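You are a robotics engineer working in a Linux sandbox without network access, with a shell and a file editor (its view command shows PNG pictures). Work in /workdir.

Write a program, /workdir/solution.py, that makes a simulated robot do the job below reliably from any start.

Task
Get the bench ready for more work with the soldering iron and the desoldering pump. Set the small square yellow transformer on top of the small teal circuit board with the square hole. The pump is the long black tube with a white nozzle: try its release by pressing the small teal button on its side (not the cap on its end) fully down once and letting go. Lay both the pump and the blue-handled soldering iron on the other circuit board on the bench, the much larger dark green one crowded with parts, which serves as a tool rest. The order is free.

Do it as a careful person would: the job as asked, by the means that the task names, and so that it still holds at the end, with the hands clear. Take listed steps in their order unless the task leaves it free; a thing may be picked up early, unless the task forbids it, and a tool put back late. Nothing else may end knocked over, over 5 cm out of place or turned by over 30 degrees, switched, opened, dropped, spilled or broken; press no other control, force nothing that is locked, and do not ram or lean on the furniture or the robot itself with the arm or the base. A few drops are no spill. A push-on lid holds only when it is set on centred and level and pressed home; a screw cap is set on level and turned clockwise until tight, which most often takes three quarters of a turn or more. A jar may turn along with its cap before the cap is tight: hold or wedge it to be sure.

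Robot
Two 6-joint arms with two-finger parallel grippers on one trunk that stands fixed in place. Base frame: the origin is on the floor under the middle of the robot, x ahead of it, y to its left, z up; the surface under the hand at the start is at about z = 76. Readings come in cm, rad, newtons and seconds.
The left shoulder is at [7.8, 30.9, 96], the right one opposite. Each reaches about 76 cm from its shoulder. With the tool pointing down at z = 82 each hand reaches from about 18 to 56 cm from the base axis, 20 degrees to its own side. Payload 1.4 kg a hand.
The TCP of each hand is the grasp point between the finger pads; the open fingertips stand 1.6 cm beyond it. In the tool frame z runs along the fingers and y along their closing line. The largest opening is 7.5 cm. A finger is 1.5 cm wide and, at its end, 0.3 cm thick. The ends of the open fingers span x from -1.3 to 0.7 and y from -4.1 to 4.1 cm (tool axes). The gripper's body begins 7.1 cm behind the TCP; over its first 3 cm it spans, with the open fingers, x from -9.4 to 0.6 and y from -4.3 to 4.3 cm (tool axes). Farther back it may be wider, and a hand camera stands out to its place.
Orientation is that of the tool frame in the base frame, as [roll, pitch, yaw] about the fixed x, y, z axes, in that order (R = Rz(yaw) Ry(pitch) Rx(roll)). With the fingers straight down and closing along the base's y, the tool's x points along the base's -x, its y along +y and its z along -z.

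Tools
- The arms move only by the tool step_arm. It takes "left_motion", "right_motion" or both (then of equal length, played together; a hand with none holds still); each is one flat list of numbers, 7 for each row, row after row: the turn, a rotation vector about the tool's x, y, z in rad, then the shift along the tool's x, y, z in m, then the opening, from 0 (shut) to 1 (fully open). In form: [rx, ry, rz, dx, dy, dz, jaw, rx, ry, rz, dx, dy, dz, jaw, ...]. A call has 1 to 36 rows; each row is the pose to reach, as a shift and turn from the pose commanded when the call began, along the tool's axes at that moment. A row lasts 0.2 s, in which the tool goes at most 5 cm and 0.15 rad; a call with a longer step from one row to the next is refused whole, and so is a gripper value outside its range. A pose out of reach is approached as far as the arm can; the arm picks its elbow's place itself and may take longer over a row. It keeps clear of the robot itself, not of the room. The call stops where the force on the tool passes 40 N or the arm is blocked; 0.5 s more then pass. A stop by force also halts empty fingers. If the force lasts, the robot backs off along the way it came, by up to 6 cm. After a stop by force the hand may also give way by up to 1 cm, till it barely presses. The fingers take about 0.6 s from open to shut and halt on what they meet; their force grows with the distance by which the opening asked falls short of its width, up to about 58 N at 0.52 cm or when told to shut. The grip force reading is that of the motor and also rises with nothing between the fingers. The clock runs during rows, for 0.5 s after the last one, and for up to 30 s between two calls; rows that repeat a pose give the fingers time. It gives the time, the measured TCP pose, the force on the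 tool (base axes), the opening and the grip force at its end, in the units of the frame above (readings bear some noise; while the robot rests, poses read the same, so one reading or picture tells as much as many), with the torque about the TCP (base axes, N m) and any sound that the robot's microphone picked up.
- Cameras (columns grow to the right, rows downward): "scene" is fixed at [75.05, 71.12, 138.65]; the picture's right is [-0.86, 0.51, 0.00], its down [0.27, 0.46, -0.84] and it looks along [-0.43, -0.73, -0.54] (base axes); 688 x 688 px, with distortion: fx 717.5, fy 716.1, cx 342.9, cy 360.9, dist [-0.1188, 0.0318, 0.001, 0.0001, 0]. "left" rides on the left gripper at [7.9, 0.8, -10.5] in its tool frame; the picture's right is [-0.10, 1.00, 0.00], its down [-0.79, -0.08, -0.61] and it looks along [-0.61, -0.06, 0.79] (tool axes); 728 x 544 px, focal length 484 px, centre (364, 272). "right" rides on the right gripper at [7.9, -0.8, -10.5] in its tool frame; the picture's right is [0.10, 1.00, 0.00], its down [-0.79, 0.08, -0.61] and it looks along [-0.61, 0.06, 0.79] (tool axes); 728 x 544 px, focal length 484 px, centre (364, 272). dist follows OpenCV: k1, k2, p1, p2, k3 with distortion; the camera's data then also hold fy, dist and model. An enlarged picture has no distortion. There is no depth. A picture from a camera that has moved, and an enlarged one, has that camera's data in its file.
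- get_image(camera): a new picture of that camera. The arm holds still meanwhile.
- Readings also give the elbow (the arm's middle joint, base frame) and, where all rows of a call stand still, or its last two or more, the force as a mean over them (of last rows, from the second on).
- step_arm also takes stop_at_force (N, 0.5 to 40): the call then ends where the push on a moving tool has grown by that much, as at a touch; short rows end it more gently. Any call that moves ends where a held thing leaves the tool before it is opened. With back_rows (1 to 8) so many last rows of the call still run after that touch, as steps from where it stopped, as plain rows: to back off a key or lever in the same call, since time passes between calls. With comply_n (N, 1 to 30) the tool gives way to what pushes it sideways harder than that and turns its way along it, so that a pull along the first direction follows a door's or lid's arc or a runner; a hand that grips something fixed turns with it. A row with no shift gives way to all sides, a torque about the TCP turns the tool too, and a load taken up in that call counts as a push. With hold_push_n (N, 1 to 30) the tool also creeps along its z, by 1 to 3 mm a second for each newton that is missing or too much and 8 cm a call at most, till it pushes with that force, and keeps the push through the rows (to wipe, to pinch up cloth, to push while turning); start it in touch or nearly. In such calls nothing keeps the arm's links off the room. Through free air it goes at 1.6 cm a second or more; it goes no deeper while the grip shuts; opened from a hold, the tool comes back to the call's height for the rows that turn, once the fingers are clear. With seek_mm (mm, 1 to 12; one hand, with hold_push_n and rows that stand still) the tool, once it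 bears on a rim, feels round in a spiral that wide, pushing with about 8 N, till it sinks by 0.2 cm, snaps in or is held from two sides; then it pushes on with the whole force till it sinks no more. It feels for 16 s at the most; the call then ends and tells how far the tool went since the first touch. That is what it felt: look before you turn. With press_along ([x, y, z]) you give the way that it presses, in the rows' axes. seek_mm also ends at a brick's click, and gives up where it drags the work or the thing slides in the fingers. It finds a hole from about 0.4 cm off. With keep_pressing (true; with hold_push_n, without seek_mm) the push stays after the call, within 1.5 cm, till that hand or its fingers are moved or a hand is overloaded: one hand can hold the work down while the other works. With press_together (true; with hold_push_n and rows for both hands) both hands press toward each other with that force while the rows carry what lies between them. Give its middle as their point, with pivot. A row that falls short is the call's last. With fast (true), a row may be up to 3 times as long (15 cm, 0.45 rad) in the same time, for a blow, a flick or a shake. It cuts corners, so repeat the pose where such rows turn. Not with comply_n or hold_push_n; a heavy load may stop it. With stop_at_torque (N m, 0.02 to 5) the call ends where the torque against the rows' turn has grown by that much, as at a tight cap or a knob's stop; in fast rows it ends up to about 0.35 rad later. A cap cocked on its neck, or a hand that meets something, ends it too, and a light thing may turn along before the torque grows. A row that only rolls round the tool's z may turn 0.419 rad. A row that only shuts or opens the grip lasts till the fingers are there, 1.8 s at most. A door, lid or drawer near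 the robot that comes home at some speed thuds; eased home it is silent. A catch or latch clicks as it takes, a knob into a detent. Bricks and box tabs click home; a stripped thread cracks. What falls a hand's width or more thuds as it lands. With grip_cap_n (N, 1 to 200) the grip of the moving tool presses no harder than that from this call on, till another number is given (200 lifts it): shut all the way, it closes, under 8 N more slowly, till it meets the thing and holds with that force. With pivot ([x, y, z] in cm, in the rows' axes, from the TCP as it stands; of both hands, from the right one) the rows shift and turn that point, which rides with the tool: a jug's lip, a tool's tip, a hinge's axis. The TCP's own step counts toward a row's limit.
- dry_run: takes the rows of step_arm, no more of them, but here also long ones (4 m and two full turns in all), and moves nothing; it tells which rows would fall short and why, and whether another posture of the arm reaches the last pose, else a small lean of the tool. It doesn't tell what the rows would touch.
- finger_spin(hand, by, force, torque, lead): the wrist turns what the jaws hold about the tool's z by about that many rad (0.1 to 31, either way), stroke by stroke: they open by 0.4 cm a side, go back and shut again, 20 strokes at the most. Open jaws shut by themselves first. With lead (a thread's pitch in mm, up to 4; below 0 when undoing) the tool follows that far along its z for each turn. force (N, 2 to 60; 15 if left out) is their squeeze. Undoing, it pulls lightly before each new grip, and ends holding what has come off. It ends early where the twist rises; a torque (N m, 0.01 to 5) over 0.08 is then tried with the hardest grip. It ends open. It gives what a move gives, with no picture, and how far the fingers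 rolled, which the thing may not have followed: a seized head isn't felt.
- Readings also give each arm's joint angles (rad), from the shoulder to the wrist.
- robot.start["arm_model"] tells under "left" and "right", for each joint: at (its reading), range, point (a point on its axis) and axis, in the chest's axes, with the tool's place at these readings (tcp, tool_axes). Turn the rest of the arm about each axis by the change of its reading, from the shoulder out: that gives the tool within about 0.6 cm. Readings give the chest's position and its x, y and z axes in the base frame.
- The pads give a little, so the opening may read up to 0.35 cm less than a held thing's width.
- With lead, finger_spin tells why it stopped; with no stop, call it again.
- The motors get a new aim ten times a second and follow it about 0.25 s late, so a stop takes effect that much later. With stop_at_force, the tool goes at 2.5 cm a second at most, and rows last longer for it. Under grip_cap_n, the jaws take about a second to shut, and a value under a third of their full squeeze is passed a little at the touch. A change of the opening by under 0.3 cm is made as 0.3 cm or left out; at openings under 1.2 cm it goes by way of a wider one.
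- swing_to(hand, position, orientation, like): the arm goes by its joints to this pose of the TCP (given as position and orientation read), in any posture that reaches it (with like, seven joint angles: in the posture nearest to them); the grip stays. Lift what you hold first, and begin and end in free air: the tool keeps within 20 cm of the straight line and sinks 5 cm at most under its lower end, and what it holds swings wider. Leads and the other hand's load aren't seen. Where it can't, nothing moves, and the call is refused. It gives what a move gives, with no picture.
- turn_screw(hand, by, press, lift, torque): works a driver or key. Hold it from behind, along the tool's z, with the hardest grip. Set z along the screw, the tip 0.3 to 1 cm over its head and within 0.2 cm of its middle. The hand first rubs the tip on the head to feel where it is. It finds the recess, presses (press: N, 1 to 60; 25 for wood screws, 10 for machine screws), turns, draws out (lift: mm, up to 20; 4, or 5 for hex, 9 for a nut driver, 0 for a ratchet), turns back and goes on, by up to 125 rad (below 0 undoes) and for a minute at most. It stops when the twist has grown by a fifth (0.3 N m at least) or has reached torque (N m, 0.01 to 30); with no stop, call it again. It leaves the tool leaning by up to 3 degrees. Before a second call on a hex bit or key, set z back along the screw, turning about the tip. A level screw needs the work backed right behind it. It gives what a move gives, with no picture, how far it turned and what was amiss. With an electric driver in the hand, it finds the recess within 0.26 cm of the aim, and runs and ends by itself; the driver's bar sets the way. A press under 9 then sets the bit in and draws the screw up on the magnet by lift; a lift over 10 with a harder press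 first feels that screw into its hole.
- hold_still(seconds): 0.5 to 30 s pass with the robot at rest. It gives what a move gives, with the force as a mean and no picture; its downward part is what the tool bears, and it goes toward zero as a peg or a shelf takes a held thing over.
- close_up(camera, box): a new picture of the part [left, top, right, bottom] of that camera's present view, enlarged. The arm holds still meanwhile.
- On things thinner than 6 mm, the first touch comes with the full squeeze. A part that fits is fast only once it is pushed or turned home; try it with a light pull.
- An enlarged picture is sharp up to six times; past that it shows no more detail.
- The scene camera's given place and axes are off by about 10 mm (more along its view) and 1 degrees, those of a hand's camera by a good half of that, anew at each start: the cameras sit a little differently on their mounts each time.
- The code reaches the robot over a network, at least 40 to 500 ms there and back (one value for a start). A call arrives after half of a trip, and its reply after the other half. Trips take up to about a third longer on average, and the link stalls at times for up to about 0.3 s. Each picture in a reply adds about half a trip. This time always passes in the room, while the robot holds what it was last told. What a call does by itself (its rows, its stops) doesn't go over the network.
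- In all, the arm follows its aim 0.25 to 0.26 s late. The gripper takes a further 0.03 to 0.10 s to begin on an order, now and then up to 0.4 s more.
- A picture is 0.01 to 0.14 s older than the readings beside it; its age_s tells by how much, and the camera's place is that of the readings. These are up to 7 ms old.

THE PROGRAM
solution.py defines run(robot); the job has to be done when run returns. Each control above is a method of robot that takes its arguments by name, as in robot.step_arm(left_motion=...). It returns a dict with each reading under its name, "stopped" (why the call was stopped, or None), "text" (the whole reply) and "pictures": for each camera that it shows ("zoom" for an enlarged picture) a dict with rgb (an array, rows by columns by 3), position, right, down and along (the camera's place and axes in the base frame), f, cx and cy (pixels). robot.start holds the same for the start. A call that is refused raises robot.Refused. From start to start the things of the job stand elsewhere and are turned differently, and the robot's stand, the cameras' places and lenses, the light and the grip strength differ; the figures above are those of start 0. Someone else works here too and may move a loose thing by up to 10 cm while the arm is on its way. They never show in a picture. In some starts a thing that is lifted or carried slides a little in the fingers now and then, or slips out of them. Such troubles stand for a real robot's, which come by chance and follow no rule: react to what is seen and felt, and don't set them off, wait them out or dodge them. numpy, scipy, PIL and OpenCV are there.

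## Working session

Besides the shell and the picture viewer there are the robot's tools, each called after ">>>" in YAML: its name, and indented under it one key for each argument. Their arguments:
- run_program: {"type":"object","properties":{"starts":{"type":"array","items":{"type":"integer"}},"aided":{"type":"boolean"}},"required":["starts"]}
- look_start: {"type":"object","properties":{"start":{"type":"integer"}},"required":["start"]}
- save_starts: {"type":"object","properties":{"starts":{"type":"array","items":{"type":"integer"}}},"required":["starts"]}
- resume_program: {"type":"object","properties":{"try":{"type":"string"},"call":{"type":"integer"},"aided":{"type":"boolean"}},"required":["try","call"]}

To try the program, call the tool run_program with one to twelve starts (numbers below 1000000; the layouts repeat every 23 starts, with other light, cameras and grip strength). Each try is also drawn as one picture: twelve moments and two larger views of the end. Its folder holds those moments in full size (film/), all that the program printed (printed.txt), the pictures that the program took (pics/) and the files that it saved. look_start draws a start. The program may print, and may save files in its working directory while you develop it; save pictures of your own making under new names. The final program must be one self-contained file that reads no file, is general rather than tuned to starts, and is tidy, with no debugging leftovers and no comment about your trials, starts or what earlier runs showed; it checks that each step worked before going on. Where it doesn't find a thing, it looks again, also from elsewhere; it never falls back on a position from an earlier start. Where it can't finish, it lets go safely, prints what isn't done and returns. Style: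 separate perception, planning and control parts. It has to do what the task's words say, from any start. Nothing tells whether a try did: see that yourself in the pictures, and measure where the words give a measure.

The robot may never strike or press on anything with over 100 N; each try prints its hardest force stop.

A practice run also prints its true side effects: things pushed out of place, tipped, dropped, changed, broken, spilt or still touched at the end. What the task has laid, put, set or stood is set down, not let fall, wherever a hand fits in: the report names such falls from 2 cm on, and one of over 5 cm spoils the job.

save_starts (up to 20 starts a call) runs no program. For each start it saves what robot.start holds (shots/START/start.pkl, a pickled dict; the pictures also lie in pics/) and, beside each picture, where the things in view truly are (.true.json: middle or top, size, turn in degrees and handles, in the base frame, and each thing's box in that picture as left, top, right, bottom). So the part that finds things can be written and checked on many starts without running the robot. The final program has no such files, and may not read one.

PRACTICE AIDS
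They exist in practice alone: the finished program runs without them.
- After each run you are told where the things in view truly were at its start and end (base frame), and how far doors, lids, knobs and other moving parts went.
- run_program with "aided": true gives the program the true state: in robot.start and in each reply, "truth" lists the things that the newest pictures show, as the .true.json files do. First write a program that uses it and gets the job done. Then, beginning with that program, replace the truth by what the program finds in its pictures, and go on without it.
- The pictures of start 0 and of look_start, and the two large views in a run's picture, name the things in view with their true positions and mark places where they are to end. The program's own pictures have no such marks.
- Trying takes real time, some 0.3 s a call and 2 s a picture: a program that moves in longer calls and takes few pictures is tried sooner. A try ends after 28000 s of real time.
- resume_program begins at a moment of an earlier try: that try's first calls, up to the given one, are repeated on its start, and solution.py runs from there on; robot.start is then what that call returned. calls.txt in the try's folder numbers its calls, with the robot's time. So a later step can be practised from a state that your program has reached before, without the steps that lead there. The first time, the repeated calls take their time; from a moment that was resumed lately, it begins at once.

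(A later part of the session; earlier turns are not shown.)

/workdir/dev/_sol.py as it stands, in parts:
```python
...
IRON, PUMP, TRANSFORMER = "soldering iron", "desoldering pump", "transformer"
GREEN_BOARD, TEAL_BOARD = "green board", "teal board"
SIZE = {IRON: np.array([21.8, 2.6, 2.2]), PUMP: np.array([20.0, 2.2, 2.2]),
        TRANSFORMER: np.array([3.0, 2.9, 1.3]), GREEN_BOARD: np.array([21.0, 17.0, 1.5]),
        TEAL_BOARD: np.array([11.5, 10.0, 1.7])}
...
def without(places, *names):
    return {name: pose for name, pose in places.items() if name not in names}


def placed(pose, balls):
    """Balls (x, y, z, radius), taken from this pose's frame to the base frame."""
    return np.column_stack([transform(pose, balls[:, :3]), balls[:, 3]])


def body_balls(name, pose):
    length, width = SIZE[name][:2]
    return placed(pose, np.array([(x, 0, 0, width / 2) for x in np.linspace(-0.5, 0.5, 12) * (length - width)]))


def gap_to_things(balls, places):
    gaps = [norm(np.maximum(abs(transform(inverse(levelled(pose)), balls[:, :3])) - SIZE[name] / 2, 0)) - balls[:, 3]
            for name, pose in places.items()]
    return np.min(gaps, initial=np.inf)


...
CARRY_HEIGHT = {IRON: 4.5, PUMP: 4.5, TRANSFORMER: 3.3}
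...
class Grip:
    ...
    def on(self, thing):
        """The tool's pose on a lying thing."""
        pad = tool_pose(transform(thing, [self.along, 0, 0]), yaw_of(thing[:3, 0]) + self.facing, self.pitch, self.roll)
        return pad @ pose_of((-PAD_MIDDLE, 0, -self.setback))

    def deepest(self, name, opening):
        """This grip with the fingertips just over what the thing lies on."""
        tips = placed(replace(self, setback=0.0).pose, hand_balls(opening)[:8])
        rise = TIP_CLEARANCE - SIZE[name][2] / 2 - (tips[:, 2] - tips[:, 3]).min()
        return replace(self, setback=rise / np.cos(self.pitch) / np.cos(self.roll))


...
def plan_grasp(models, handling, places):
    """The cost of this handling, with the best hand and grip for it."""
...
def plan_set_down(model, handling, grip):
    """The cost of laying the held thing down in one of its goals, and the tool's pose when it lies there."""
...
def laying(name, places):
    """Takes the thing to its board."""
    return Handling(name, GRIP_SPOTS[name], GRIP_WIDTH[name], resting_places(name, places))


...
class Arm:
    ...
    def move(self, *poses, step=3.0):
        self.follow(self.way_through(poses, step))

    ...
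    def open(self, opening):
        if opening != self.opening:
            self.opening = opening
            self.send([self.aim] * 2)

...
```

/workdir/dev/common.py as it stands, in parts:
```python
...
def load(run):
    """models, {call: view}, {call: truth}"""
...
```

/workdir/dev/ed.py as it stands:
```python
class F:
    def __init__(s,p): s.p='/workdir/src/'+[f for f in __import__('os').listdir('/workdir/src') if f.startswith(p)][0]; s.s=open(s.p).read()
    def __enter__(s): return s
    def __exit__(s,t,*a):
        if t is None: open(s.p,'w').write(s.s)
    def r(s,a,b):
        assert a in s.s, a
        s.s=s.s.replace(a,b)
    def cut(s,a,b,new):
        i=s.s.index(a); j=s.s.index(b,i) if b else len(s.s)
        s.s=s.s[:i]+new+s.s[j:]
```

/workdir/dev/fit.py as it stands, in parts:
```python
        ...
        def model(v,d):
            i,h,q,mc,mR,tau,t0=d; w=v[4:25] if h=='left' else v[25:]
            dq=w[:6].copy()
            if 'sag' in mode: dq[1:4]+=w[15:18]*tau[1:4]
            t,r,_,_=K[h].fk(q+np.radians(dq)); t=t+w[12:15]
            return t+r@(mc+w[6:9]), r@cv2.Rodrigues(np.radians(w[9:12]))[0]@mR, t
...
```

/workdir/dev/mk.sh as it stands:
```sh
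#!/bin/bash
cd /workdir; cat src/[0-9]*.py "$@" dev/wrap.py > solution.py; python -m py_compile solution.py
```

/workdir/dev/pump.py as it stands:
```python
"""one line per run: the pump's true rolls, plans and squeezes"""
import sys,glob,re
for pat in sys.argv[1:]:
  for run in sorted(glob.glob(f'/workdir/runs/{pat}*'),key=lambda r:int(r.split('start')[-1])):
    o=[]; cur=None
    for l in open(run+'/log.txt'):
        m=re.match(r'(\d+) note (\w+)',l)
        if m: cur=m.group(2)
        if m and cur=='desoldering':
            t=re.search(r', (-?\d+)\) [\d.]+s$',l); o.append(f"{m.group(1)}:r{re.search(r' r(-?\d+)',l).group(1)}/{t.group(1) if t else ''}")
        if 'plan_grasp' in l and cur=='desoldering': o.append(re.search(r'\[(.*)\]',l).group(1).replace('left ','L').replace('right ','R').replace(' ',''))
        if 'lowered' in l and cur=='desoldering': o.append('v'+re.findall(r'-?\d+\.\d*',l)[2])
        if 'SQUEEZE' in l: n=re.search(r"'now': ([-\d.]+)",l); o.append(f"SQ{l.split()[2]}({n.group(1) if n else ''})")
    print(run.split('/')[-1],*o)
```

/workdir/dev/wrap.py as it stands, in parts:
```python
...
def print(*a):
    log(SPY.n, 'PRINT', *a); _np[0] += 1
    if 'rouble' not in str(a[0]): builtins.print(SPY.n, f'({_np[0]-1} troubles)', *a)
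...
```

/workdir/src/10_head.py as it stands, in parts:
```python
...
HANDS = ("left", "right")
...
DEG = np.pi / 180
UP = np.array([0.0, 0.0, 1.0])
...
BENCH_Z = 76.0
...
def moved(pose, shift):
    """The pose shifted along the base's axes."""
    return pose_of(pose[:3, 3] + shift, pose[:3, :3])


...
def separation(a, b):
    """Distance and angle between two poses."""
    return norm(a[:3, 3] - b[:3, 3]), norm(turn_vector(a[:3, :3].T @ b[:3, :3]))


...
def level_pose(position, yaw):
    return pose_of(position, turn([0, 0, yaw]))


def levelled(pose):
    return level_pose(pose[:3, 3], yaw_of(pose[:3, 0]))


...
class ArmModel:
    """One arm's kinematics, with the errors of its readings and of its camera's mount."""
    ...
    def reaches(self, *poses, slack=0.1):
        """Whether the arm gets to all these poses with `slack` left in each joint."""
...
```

```bash
cd /workdir && cp dev/final_v1.py solution.py && ls -d runs/023* && ls runs/023*/pics | tail -5
```

```text
runs/023_start108
253_scene.json
253_scene.png
```

```bash
cd /workdir && python - <<'E'
import cv2
x=cv2.imread('runs/023_start108/pics/253_scene.png')
cv2.imwrite('dev/m.jpg',cv2.resize(x[280:560,180:560],None,fx=2.2,fy=2.2,interpolation=cv2.INTER_CUBIC))
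E
```

```text
(no output)
```

View /workdir/dev/m.jpg

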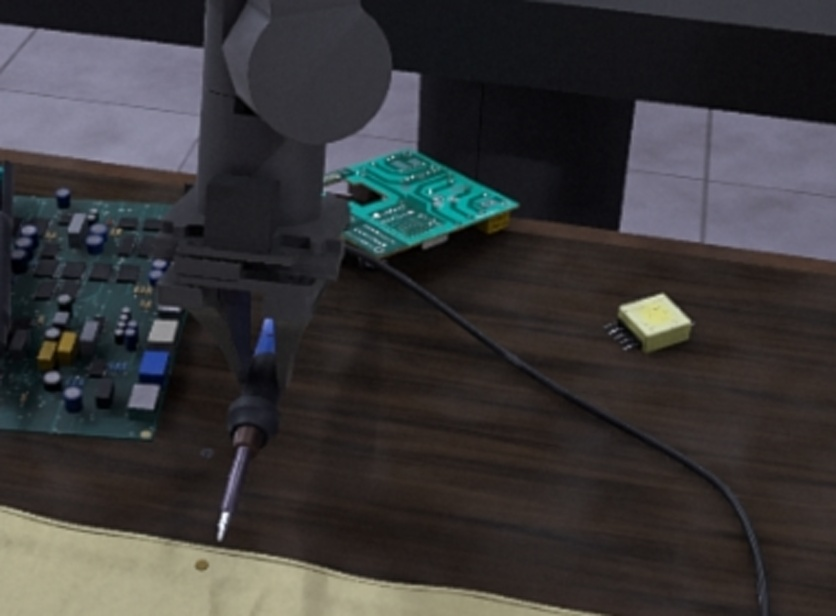

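```bash
cd /workdir/dev && rm -rf ../runs/*/pics && cp -r ../src src_v21 && cat > /tmp/e.py <<'E'
from ed import F
with F('40') as f:
    f.r("SIDE_STEP = 4.5\n","SIDE_STEP = 4.5\nCORD_BEND = np.array([[-13.5, 0, 0, 0]])\n")
    f.r('''def plan_carry(model, name, start, end, places):
    """The poses on the way to `end`.

    The transformer comes over its board's edge pins first, lest a fall tip it. The pump comes up to the iron
    from the side, lest its cap hook the cord.
    """
''','''def room_behind_iron(places):
    """The gap between the bend of the iron's cord and the light things that it could drag along."""
    return gap_to_things(placed(levelled(places[IRON]), CORD_BEND), without(places, IRON, PUMP, GREEN_BOARD))


def plan_lift(model, name, tool, places):
    """The poses on the way up. The iron is first drawn forward if its cord may lie under a board's edge."""
    thing = levelled(places[name])
    rise = (BENCH_Z + CARRY_HEIGHT[name] + SIZE[name][2] / 2 - thing[2, 3]) * UP
    for draw in (4.0, 3.0, 2.0) if name == IRON and room_behind_iron(places) < 2.5 else ():
        ahead = moved(tool, draw * thing[:3, 0])
        gap = gap_to_things(body_balls(name, moved(thing, draw * thing[:3, 0])), without(places, name))
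        if gap > 0.5 and model.reaches(ahead, moved(ahead, rise), slack=0):
            return [moved(tool, 0.6 * UP), moved(ahead, 0.8 * UP), moved(ahead, rise)]
    return [moved(tool, rise)]


def plan_carry(model, name, start, end, places):
    """The poses on the way to `end`.

    The transformer comes over its board's edge pins first, lest a fall tip it. The pump comes up to the iron
    from the side, lest its cap hook the cord. The iron leaves sideways if its cord would be pushed into something.
    """
''')
    f.r('''        entries.sort(key=lambda pose: -separation(pose, places[IRON])[0])
    return [entry for entry in entries[:1] if model.reaches(entry, slack=0)] + [end]
''','''        entries.sort(key=lambda pose: -separation(pose, places[IRON])[0])
    elif name == IRON and room_behind_iron(places) < 6:
        line, forward = model.line(start, end, 1.0), levelled(places[IRON])[:3, 0]
        middle = line[len(line) // 2]
        retreat = max(0, (start - middle)[:3, 3] @ forward)
        entries = [moved(middle, part * retreat * forward) for part in (1.0, 0.75, 0.5, 0.25)]
        entries = [pose for pose in entries if model.reaches(pose, slack=0.03)]
    return [entry for entry in entries[:1] if model.reaches(entry, slack=0)] + [end]
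''')
with F('60') as f:
    f.r('''        rise = BENCH_Z + CARRY_HEIGHT[name] + SIZE[name][2] / 2 - self.places[name][2, 3]
        arm.move(moved(grip.on(self.places[name]), rise * UP), step=0.8)
''','''        arm.move(*plan_lift(arm.model, name, grip.on(self.places[name]), self.places), step=0.8)
''')
E
./py /tmp/e.py && cat > /tmp/t.py <<'E'
import pickle,glob,numpy as np
exec(''.join(open(f).read() for f in sorted(glob.glob('/workdir/src/[0-9]*.py'))))
np.set_printoptions(precision=1,suppress=True)
N={IRON:'soldering iron',PUMP:'desoldering pump',TRANSFORMER:'small transformer',GREEN_BOARD:'wide green scrap board',TEAL_BOARD:'power circuit board'}
seen={}
for run in sorted(glob.glob('/workdir/runs/01[0-8]*')+glob.glob('/workdir/runs/020*')):
    try: L=pickle.load(open(run+'/log.pkl','rb'))
    except Exception: continue
    Ts=[c['truth'] for c in L['calls'] if all(k in c['truth'] for k in N.values())]
    if Ts and L['cal']: seen[int(run.split('start')[-1])%23]=(L,Ts[0])
for l,(L,T) in sorted(seen.items()):
    P={n:level_pose(T[k]['centre'],T[k]['yaw']*DEG) for n,k in N.items()}
    if room_behind_iron(P)>6: continue
    M={h:ArmModel(L['start'],h) for h in HANDS}
    H=laying(IRON,P); c,h,g=plan_grasp(M,H,P); g=g.deepest(IRON,2.25)
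    up=plan_lift(M[h],IRON,g.on(P[IRON]),P); end=moved(plan_set_down(M[h],H,g)[1],4.2*UP)
    way=plan_carry(M[h],IRON,up[-1],end,P)
    print(l,round(room_behind_iron(P),1),round(c,1),h,g.facing//DEG,g.pitch//DEG,P[IRON][:2,3],'up',*[p[:3,3] for p in up],'way',*[p[:2,3] for p in way])
E
./py /tmp/t.py
```

```text
0 3.3 0.3 right 0.0 14.0 [ 54.3 -12. ] up [ 53.9 -12.   82.4] way [ 54.1 -24.6] [ 44.8 -36.4]
7 4.1 1.6 right 0.0 34.0 [57.4  1.7] up [55.6  1.7 82.3] way [ 55.6 -13.9] [ 43.1 -28.6]
10 3.0 0.7 right 0.0 24.0 [57.3 -8.2] up [56.7 -8.2 82.4] way [ 56.7 -23.7] [ 45.9 -37.3]
11 3.9 0.3 right 0.0 14.0 [52.4 -8.3] up [52.  -8.3 82.4] way [ 52.  -18.6] [ 44.4 -27.9]
13 5.5 1.0 right 0.0 29.0 [56.4 -0.3] up [55.7 -0.4 82.4] way [54.2 -7.2] [ 38.1 -15.8]
15 1.6 0.4 right 0.0 19.0 [54.8 -5.9] up [54.3 -6.  78.5] [56.3 -5.7 78.7] [56.3 -5.7 82.4] way [ 57.4 -16.5] [ 39.4 -28.6]
16 0.1 0.4 right 0.0 19.0 [52.4 -3.3] up [51.9 -3.3 78.6] [54.9 -3.3 78.8] [54.9 -3.3 82.4] way [ 54.9 -15.3] [ 41.6 -25.5]
21 2.8 0.9 right 0.0 19.0 [52.4  1.7] up [50.8  1.6 82.5] way [50.8 -8.7] [ 40.6 -18.1]
```

```bash
cd /workdir/dev && ./mk.sh && python -c "print([s%23 for s in (1028,1051,1074,1027,1023,1019,1022,1012)])"
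```

```text
[16, 16, 16, 15, 11, 7, 10, 0]
```

>>> run_program:
  starts: [1028,1051,1074,1027,1023,1019,1022,1012]
  aided: true

```text
start 1028: the program ran to its end; ended at 789 s after 370 calls; force stops 0; side effects: none; picture: runs/024_start1028/film.png
truly, at the start (base frame, cm): small transformer middle [36.1, 11.2, 76.6], turned 127.0 degrees; power circuit board middle [32.8, -3.3, 76.9], turned 163.0 degrees; pump release button middle [47.2, 15.1, 77.9], slid to -0.0 (shut 0.0, open 0.2); desoldering pump middle [48.0, 12.2, 77.1], turned -90.0 degrees; wide green scrap board middle [41.7, -22.8, 76.8], turned -172.0 degrees; soldering iron middle [52.4, -3.3, 77.2], turned 0.0 degrees; pump plunger middle [48.0, 19.9, 77.1], slid to -0.0 (shut 0.0, open 4.0); iron temperature wheel middle [46.4, -3.5, 77.9], turned to 25.0 degrees (shut -125.0, open 125.0); soldering iron cord middle [61.9, 11.1, 76.7]; large screwdriver middle [76.0, 28.5, 77.1], turned -15.0 degrees; white solvent dish middle [64.0, -34.0, 77.7], turned -90.0 degrees
truly, at the end (base frame, cm): small transformer middle [30.6, -3.5, 78.2], turned 73.0 degrees; power circuit board middle [32.8, -3.3, 76.9], turned 163.0 degrees; pump release button middle [40.2, -26.9, 78.1], slid to -0.0 (shut 0.0, open 0.2); desoldering pump middle [42.8, -25.1, 78.0], turned 14.0 degrees; wide green scrap board middle [42.0, -22.8, 76.8], turned -172.0 degrees; soldering iron middle [40.1, -19.2, 77.8], turned 7.0 degrees; pump plunger middle [35.3, -27.0, 78.8], slid to -0.0 (shut 0.0, open 4.0); iron temperature wheel middle [34.2, -20.3, 78.0], turned to 25.0 degrees (shut -125.0, open 125.0); white solvent dish middle [64.0, -34.0, 77.7], turned -90.0 degrees
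truly, parts that move: pump release button slides from 0 (shut) to 2 (open) mm: -0 at the start, -0 to 2 on the way, -0 at the end; pump plunger slides from 0 (shut) to 40 (open) mm: -0 at the start, -0 to -0 on the way, -0 at the end; iron temperature wheel turns from -125 (shut) to 125 (open) degrees: 25 at the start, 25 to 25 on the way, 25 at the end; nipper handle turns from 0 (shut) to 30 (open) degrees: 29.8 at the start, 29.8 to 29.8 on the way, 29.8 at the end; bench outlet switch turns from -12 (shut) to 12 (open) degrees: -12 at the start, -12 to -12 on the way, -12 at the end
370 (1 troubles) The job is done.

start 1051: the program ran to its end; ended at 651 s after 337 calls; force stops 0; side effects: none; picture: runs/024_start1051/film.png
truly, at the start (base frame, cm): small transformer middle [36.1, 11.2, 76.6], turned 127.0 degrees; power circuit board middle [32.8, -3.3, 76.9], turned 163.0 degrees; pump release button middle [47.2, 15.1, 77.9], slid to -0.0 (shut 0.0, open 0.2); desoldering pump middle [48.0, 12.2, 77.1], turned -90.0 degrees; wide green scrap board middle [41.7, -22.8, 76.8], turned -172.0 degrees; soldering iron middle [52.4, -3.3, 77.2], turned 0.0 degrees; pump plunger middle [48.0, 19.9, 77.1], slid to -0.0 (shut 0.0, open 4.0); iron temperature wheel middle [46.4, -3.5, 77.9], turned to 25.0 degrees (shut -125.0, open 125.0); soldering iron cord middle [61.9, 11.1, 76.7]; large screwdriver middle [76.0, 28.5, 77.1], turned -15.0 degrees; white solvent dish middle [64.0, -34.0, 77.7], turned -90.0 degrees
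truly, at the end (base frame, cm): small transformer middle [30.5, -3.8, 78.2], turned 73.0 degrees; power circuit board middle [32.8, -3.3, 76.9], turned 163.0 degrees; pump release button middle [39.6, -27.1, 78.8], slid to -0.0 (shut 0.0, open 0.2); desoldering pump middle [42.0, -25.3, 78.1], turned 14.0 degrees; wide green scrap board middle [41.8, -22.9, 76.8], turned -172.0 degrees; soldering iron middle [41.8, -18.9, 78.2], turned 6.0 degrees; pump plunger middle [34.6, -27.2, 78.9], slid to -0.0 (shut 0.0, open 4.0); iron temperature wheel middle [35.8, -19.9, 78.1], turned to 25.0 degrees (shut -125.0, open 125.0); white solvent dish middle [64.0, -34.0, 77.7], turned -90.0 degrees
truly, parts that move: pump release button slides from 0 (shut) to 2 (open) mm: -0 at the start, -0 to 2 on the way, -0 at the end; pump plunger slides from 0 (shut) to 40 (open) mm: -0 at the start, -0 to -0 on the way, -0 at the end; iron temperature wheel turns from -125 (shut) to 125 (open) degrees: 25 at the start, 25 to 25 on the way, 25 at the end; nipper handle turns from 0 (shut) to 30 (open) degrees: 29.8 at the start, 29.8 to 29.8 on the way, 29.8 at the end; bench outlet switch turns from -12 (shut) to 12 (open) degrees: -12 at the start, -12 to -12 on the way, -12 at the end
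337 (0 troubles) The job is done.

start 1074: the program ran to its end; ended at 571 s after 334 calls; force stops 0; side effects: none; picture: runs/024_start1074/film.png
truly, at the start (base frame, cm): small transformer middle [36.1, 11.2, 76.6], turned 127.0 degrees; power circuit board middle [32.8, -3.3, 76.9], turned 163.0 degrees; pump release button middle [47.2, 15.1, 77.9], slid to -0.0 (shut 0.0, open 0.2); desoldering pump middle [48.0, 12.2, 77.1], turned -90.0 degrees; wide green scrap board middle [41.7, -22.8, 76.8], turned -172.0 degrees; soldering iron middle [52.4, -3.3, 77.2], turned 0.0 degrees; pump plunger middle [48.0, 19.9, 77.1], slid to -0.0 (shut 0.0, open 4.0); iron temperature wheel middle [46.4, -3.5, 77.9], turned to 25.0 degrees (shut -125.0, open 125.0); soldering iron cord middle [61.9, 11.1, 76.7]; white solvent dish middle [64.0, -34.0, 77.7], turned -90.0 degrees; large screwdriver middle [76.0, 28.5, 77.1], turned -15.0 degrees; steel parts dish middle [72.0, -23.0, 77.0], turned -90.0 degrees
truly, at the end (base frame, cm): small transformer middle [30.4, -3.2, 78.2], turned 72.0 degrees; power circuit board middle [32.5, -3.3, 76.9], turned 163.0 degrees; pump release button middle [39.6, -27.4, 77.8], slid to -0.0 (shut 0.0, open 0.2); desoldering pump middle [41.9, -25.4, 78.0], turned 21.0 degrees; wide green scrap board middle [41.7, -22.9, 76.8], turned -172.0 degrees; soldering iron middle [39.9, -20.2, 78.0], turned 19.0 degrees; pump plunger middle [34.8, -28.1, 78.7], slid to -0.0 (shut 0.0, open 4.0); iron temperature wheel middle [34.2, -22.1, 78.5], turned to 25.0 degrees (shut -125.0, open 125.0); white solvent dish middle [64.0, -34.0, 77.7], turned -90.0 degrees
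truly, parts that move: pump release button slides from 0 (shut) to 2 (open) mm: -0 at the start, -0 to 2 on the way, -0 at the end; pump plunger slides from 0 (shut) to 40 (open) mm: -0 at the start, -0 to -0 on the way, -0 at the end; iron temperature wheel turns from -125 (shut) to 125 (open) degrees: 25 at the start, 25 to 25 on the way, 25 at the end; nipper handle turns from 0 (shut) to 30 (open) degrees: 29.8 at the start, 29.8 to 29.8 on the way, 29.8 at the end; bench outlet switch turns from -12 (shut) to 12 (open) degrees: -12 at the start, -12 to -12 on the way, -12 at the end
334 (0 troubles) The job is done.

start 1027: the program ran to its end; ended at 514 s after 296 calls; force stops 0; side effects: none; picture: runs/024_start1027/film.png
truly, at the start (base frame, cm): small transformer middle [38.1, 14.3, 76.6], turned 163.0 degrees; power circuit board middle [32.9, -5.9, 76.9], turned -60.0 degrees; pump release button middle [49.5, 14.3, 78.1], slid to -0.0 (shut 0.0, open 0.2); desoldering pump middle [49.3, 11.3, 77.1], turned -104.0 degrees; wide green scrap board middle [36.7, -29.1, 76.8], turned -91.0 degrees; soldering iron middle [54.8, -5.9, 77.1], turned 6.0 degrees; pump plunger middle [51.2, 18.8, 77.1], slid to -0.0 (shut 0.0, open 4.0); iron temperature wheel middle [48.8, -6.7, 77.7], turned to 25.0 degrees (shut -125.0, open 125.0); soldering iron cord middle [62.2, 3.0, 76.8]; large screwdriver middle [76.0, 28.5, 77.1], turned -15.0 degrees
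truly, at the end (base frame, cm): small transformer middle [34.7, -7.6, 78.2], turned -149.0 degrees; power circuit board middle [32.9, -5.9, 76.9], turned -60.0 degrees; pump release button middle [34.3, -26.3, 77.7], slid to -0.0 (shut 0.0, open 0.2); desoldering pump middle [33.2, -29.2, 78.1], turned -91.0 degrees; wide green scrap board middle [36.8, -29.1, 76.8], turned -91.0 degrees; soldering iron middle [38.5, -29.2, 78.2], turned -91.0 degrees; pump plunger middle [33.3, -21.6, 78.7], slid to -0.0 (shut 0.0, open 4.0); iron temperature wheel middle [38.2, -23.1, 78.1], turned to 25.0 degrees (shut -125.0, open 125.0); white solvent dish middle [64.0, -34.0, 77.7], turned -90.0 degrees
truly, parts that move: pump release button slides from 0 (shut) to 2 (open) mm: -0 at the start, -0 to 2 on the way, -0 at the end; pump plunger slides from 0 (shut) to 40 (open) mm: -0 at the start, -0 to -0 on the way, -0 at the end; iron temperature wheel turns from -125 (shut) to 125 (open) degrees: 25 at the start, 25 to 25 on the way, 25 at the end; nipper handle turns from 0 (shut) to 30 (open) degrees: 29.8 at the start, 29.8 to 29.8 on the way, 29.8 at the end; bench outlet switch turns from -12 (shut) to 12 (open) degrees: -12 at the start, -12 to -12 on the way, -12 at the end
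296 (0 troubles) The job is done.

start 1023: the program ran to its end; ended at 571 s after 319 calls; force stops 0; side effects: none; picture: runs/024_start1023/film.png
truly, at the start (base frame, cm): small transformer middle [29.5, 12.7, 76.6], turned 96.0 degrees; power circuit board middle [31.7, -0.9, 76.9], turned 14.0 degrees; pump release button middle [44.5, 14.8, 77.9], slid to -0.0 (shut 0.0, open 0.2); desoldering pump middle [46.6, 12.6, 77.1], turned -63.0 degrees; wide green scrap board middle [42.0, -26.5, 76.8], turned 69.0 degrees; soldering iron middle [52.4, -8.3, 77.1], turned 0.0 degrees; iron temperature wheel middle [46.3, -8.5, 77.7], turned to 25.0 degrees (shut -125.0, open 125.0); pump plunger middle [43.0, 19.5, 77.1], slid to -0.0 (shut 0.0, open 4.0); soldering iron cord middle [61.5, 5.6, 77.0]; white solvent dish middle [64.0, -39.0, 77.7], turned -90.0 degrees; steel parts dish middle [72.0, -28.0, 77.0], turned -90.0 degrees; large screwdriver middle [76.0, 23.5, 77.1], turned -15.0 degrees
truly, at the end (base frame, cm): small transformer middle [33.7, -0.3, 78.2], turned 104.0 degrees; power circuit board middle [31.6, -1.0, 76.9], turned 14.0 degrees; desoldering pump middle [39.7, -25.7, 78.0], turned 82.0 degrees; wide green scrap board middle [42.0, -26.5, 76.8], turned 69.0 degrees; soldering iron middle [44.8, -27.3, 78.0], turned 58.0 degrees; pump plunger middle [38.6, -33.3, 77.3], slid to -0.0 (shut 0.0, open 4.0); iron temperature wheel middle [41.8, -32.4, 79.4], turned to 25.0 degrees (shut -125.0, open 125.0); soldering iron cord middle [55.6, -14.3, 77.1]; white solvent dish middle [64.0, -39.0, 77.7], turned -90.0 degrees
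truly, parts that move: pump release button slides from 0 (shut) to 2 (open) mm: -0 at the start, -0 to 2 on the way, -0 at the end; iron temperature wheel turns from -125 (shut) to 125 (open) degrees: 25 at the start, 25 to 25 on the way, 25 at the end; pump plunger slides from 0 (shut) to 40 (open) mm: -0 at the start, -0 to -0 on the way, -0 at the end; nipper handle turns from 0 (shut) to 30 (open) degrees: 29.8 at the start, 29.8 to 29.8 on the way, 29.8 at the end
319 (1 troubles) The job is done.

start 1019: the program ran to its end; ended at 566 s after 303 calls; force stops 0; side effects: none; picture: runs/024_start1019/film.png
truly, at the start (base frame, cm): small transformer middle [43.2, 30.2, 76.6], turned -20.0 degrees; power circuit board middle [35.8, 7.6, 76.9], turned -102.0 degrees; pump release button middle [46.7, 20.3, 78.1], slid to -0.0 (shut 0.0, open 0.2); desoldering pump middle [44.0, 19.0, 77.1], turned -166.0 degrees; wide green scrap board middle [44.4, -25.6, 76.8], turned -170.0 degrees; soldering iron middle [57.4, 1.7, 77.1], turned 0.0 degrees; iron temperature wheel middle [51.3, 1.5, 77.8], turned to 25.0 degrees (shut -125.0, open 125.0); pump plunger middle [51.5, 20.9, 77.1], slid to -0.0 (shut 0.0, open 4.0); soldering iron cord middle [66.1, 14.9, 76.9]
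truly, at the end (base frame, cm): small transformer middle [35.7, 4.7, 78.1], turned -103.0 degrees; power circuit board middle [35.5, 6.8, 76.8], turned -102.0 degrees; pump release button middle [47.6, -23.1, 78.3], slid to -0.0 (shut 0.0, open 0.2); desoldering pump middle [44.5, -22.7, 78.2], turned -166.0 degrees; wide green scrap board middle [44.4, -25.7, 76.8], turned -170.0 degrees; soldering iron middle [45.6, -28.0, 77.9], turned 10.0 degrees; iron temperature wheel middle [39.8, -28.9, 79.1], turned to 25.0 degrees (shut -125.0, open 125.0); pump plunger middle [52.0, -20.8, 78.4], slid to -0.0 (shut 0.0, open 4.0); soldering iron cord middle [58.8, -8.6, 77.2]
truly, parts that move: pump release button slides from 0 (shut) to 2 (open) mm: -0 at the start, -0 to 2 on the way, -0 at the end; iron temperature wheel turns from -125 (shut) to 125 (open) degrees: 25 at the start, 25 to 25 on the way, 25 at the end; pump plunger slides from 0 (shut) to 40 (open) mm: -0 at the start, -0 to -0 on the way, -0 at the end; nipper handle turns from 0 (shut) to 30 (open) degrees: 29.8 at the start, 29.8 to 29.8 on the way, 29.8 at the end; bench outlet switch turns from -12 (shut) to 12 (open) degrees: -12 at the start, -12 to -12 on the way, -12 at the end
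303 (0 troubles) The job is done.

start 1022: the program ran to its end; ended at 742 s after 432 calls; force stops 0; side effects: none; picture: runs/024_start1022/film.png
truly, at the start (base frame, cm): small transformer middle [40.3, 11.5, 76.6], turned 159.0 degrees; power circuit board middle [36.0, -6.3, 76.9], turned -99.0 degrees; pump release button middle [54.7, 11.8, 78.0], slid to -0.0 (shut 0.0, open 0.2); desoldering pump middle [54.9, 8.8, 77.1], turned -101.0 degrees; wide green scrap board middle [44.0, -35.3, 76.8], turned 56.0 degrees; soldering iron middle [57.3, -8.2, 77.1], turned 0.0 degrees; iron temperature wheel middle [51.3, -8.4, 77.7], turned to 25.0 degrees (shut -125.0, open 125.0); pump plunger middle [56.4, 16.4, 77.2], slid to -0.0 (shut 0.0, open 4.0); soldering iron cord middle [67.3, 6.1, 76.7]; white solvent dish middle [69.0, -39.0, 77.7], turned -90.0 degrees
truly, at the end (base frame, cm): small transformer middle [36.0, -8.3, 78.2], turned 80.0 degrees; power circuit board middle [36.0, -6.3, 76.9], turned -99.0 degrees; pump release button middle [41.4, -34.1, 78.4], slid to -0.0 (shut 0.0, open 0.2); desoldering pump middle [41.0, -37.1, 77.7], turned -117.0 degrees; wide green scrap board middle [43.9, -35.2, 76.8], turned 56.0 degrees; soldering iron middle [46.4, -37.2, 77.8], turned 53.0 degrees; iron temperature wheel middle [42.9, -42.1, 78.9], turned to 25.0 degrees (shut -125.0, open 125.0); pump plunger middle [44.5, -30.3, 78.0], slid to -0.0 (shut 0.0, open 4.0); soldering iron cord middle [60.3, -21.6, 77.2]
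truly, parts that move: pump release button slides from 0 (shut) to 2 (open) mm: -0 at the start, -0 to 2 on the way, -0 at the end; iron temperature wheel turns from -125 (shut) to 125 (open) degrees: 25 at the start, 25 to 25 on the way, 25 at the end; pump plunger slides from 0 (shut) to 40 (open) mm: -0 at the start, -0 to -0 on the way, -0 at the end; nipper handle turns from 0 (shut) to 30 (open) degrees: 29.8 at the start, 29.8 to 29.8 on the way, 29.8 at the end; bench outlet switch turns from -12 (shut) to 12 (open) degrees: -12 at the start, -12 to -12 on the way, -12 at the end
432 (0 troubles) The job is done.

start 1012: the program ran to its end; ended at 633 s after 371 calls; force stops 0; side effects: none; picture: runs/024_start1012/film.png
truly, at the start (base frame, cm): small transformer middle [38.5, 20.9, 76.6], turned 172.0 degrees; power circuit board middle [33.4, -4.3, 76.9], turned 88.0 degrees; pump release button middle [43.1, 6.1, 78.1], slid to -0.0 (shut 0.0, open 0.2); desoldering pump middle [43.8, 3.2, 77.1], turned -89.0 degrees; wide green scrap board middle [42.1, -36.6, 76.8], turned -95.0 degrees; soldering iron middle [54.3, -11.9, 77.1], turned 2.0 degrees; iron temperature wheel middle [48.3, -12.1, 77.6], turned to 25.0 degrees (shut -125.0, open 125.0); pump plunger middle [43.6, 10.9, 77.1], slid to -0.0 (shut 0.0, open 4.0); soldering iron cord middle [61.0, -1.2, 76.8]; white solvent dish middle [64.0, -39.0, 77.7], turned -90.0 degrees; steel parts dish middle [72.0, -28.0, 77.0], turned -90.0 degrees; large screwdriver middle [76.0, 23.5, 77.1], turned -15.0 degrees
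truly, at the end (base frame, cm): small transformer middle [33.0, -2.2, 78.2], turned 90.0 degrees; power circuit board middle [33.4, -4.3, 76.9], turned 88.0 degrees; pump release button middle [37.4, -39.0, 77.5], slid to -0.0 (shut 0.0, open 0.2); desoldering pump middle [38.9, -36.3, 78.1], turned 81.0 degrees; wide green scrap board middle [42.1, -36.6, 76.8], turned -95.0 degrees; soldering iron middle [44.9, -36.3, 78.1], turned -90.0 degrees; pump plunger middle [37.7, -43.9, 77.6], slid to -0.0 (shut 0.0, open 4.0); iron temperature wheel middle [44.8, -30.2, 78.2], turned to 25.0 degrees (shut -125.0, open 125.0); white solvent dish middle [64.0, -39.0, 77.7], turned -90.0 degrees
truly, parts that move: pump release button slides from 0 (shut) to 2 (open) mm: -0 at the start, -0 to 2 on the way, -0 at the end; iron temperature wheel turns from -125 (shut) to 125 (open) degrees: 25 at the start, 25 to 25 on the way, 25 at the end; pump plunger slides from 0 (shut) to 40 (open) mm: -0 at the start, -0 to -0 on the way, -0 at the end; nipper handle turns from 0 (shut) to 30 (open) degrees: 29.8 at the start, 29.8 to 29.8 on the way, 29.8 at the end; bench outlet switch turns from -12 (shut) to 12 (open) degrees: -12 at the start, -12 to -12 on the way, -12 at the end
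371 (2 troubles) The job is done.
```

```bash
cd /workdir/dev && rm -rf ../runs/*/pics; ./py pump.py 024_start1022 024_start1012; grep -h "PRINT Trouble" ../runs/024_*/log.txt | cut -c1-110; cd /workdir && cat src/[0-9]*.py > solution.py && python -m py_compile solution.py && python dev/lint.py && cp solution.py dev/final_v2.py && diff dev/final_v1.py solution.py | grep -c '^[<>]'
```

```text
024_start1022 39:r43/43 45:r44/43 59:r43/43 6.39RG(4.0,180,40,0) v-0.63 v-0.79 106:r0/-1 3.97RG(5.5,180,30,20) v-0.31 v-0.47 150:r2/-1 5.72RG(1.0,180,40,20) v-0.63 v-0.6 191:r57/59 4.46RG(-2.9,180,40,0) 1.68RG(2.5,180,35,15) v-0.54 SQ2.18(0.2) 223:r30/30 1.25RG(1.0,180,30,-5) v-0.55 v-0.86 271:r12/13 396:r55/60 402:r55/60
024_start1012 39:r31/29 45:r30/29 145:r-111/-114 151:r-110/-114 0.58LG(-2.9,0,15,-10) v-0.08 SQ2.3(0.2) 183:r-117/-119 1.85RG(5.5,180,10,0) v-0.36 223:r-118/-121 0.64RG(1.0,180,15,0) v-0.22 v-1.1 276:r-111/-112 353:r-113/-112
72 PRINT Trouble: the right arm stopped: stopped in row 7 (right hand): the held thing left the tool; the comm
204 PRINT Trouble: the right arm stopped: stopped in row 7 (right hand): the held thing left the tool; the com
220 PRINT Trouble: something keeps the right hand from its place
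274 PRINT Trouble: the right arm stopped: stopped in row 5 (right hand): the held thing left the tool; the com
long lines [] trailing [] lines 1745
unused ['_', '__init__', 'run']
[]
29
```

```bash
cd /workdir && cmp solution.py dev/final_v2.py && echo "clean build in place" && ls runs | tail -3
```

```text
clean build in place
024_start1028
024_start1051
024_start1074
```

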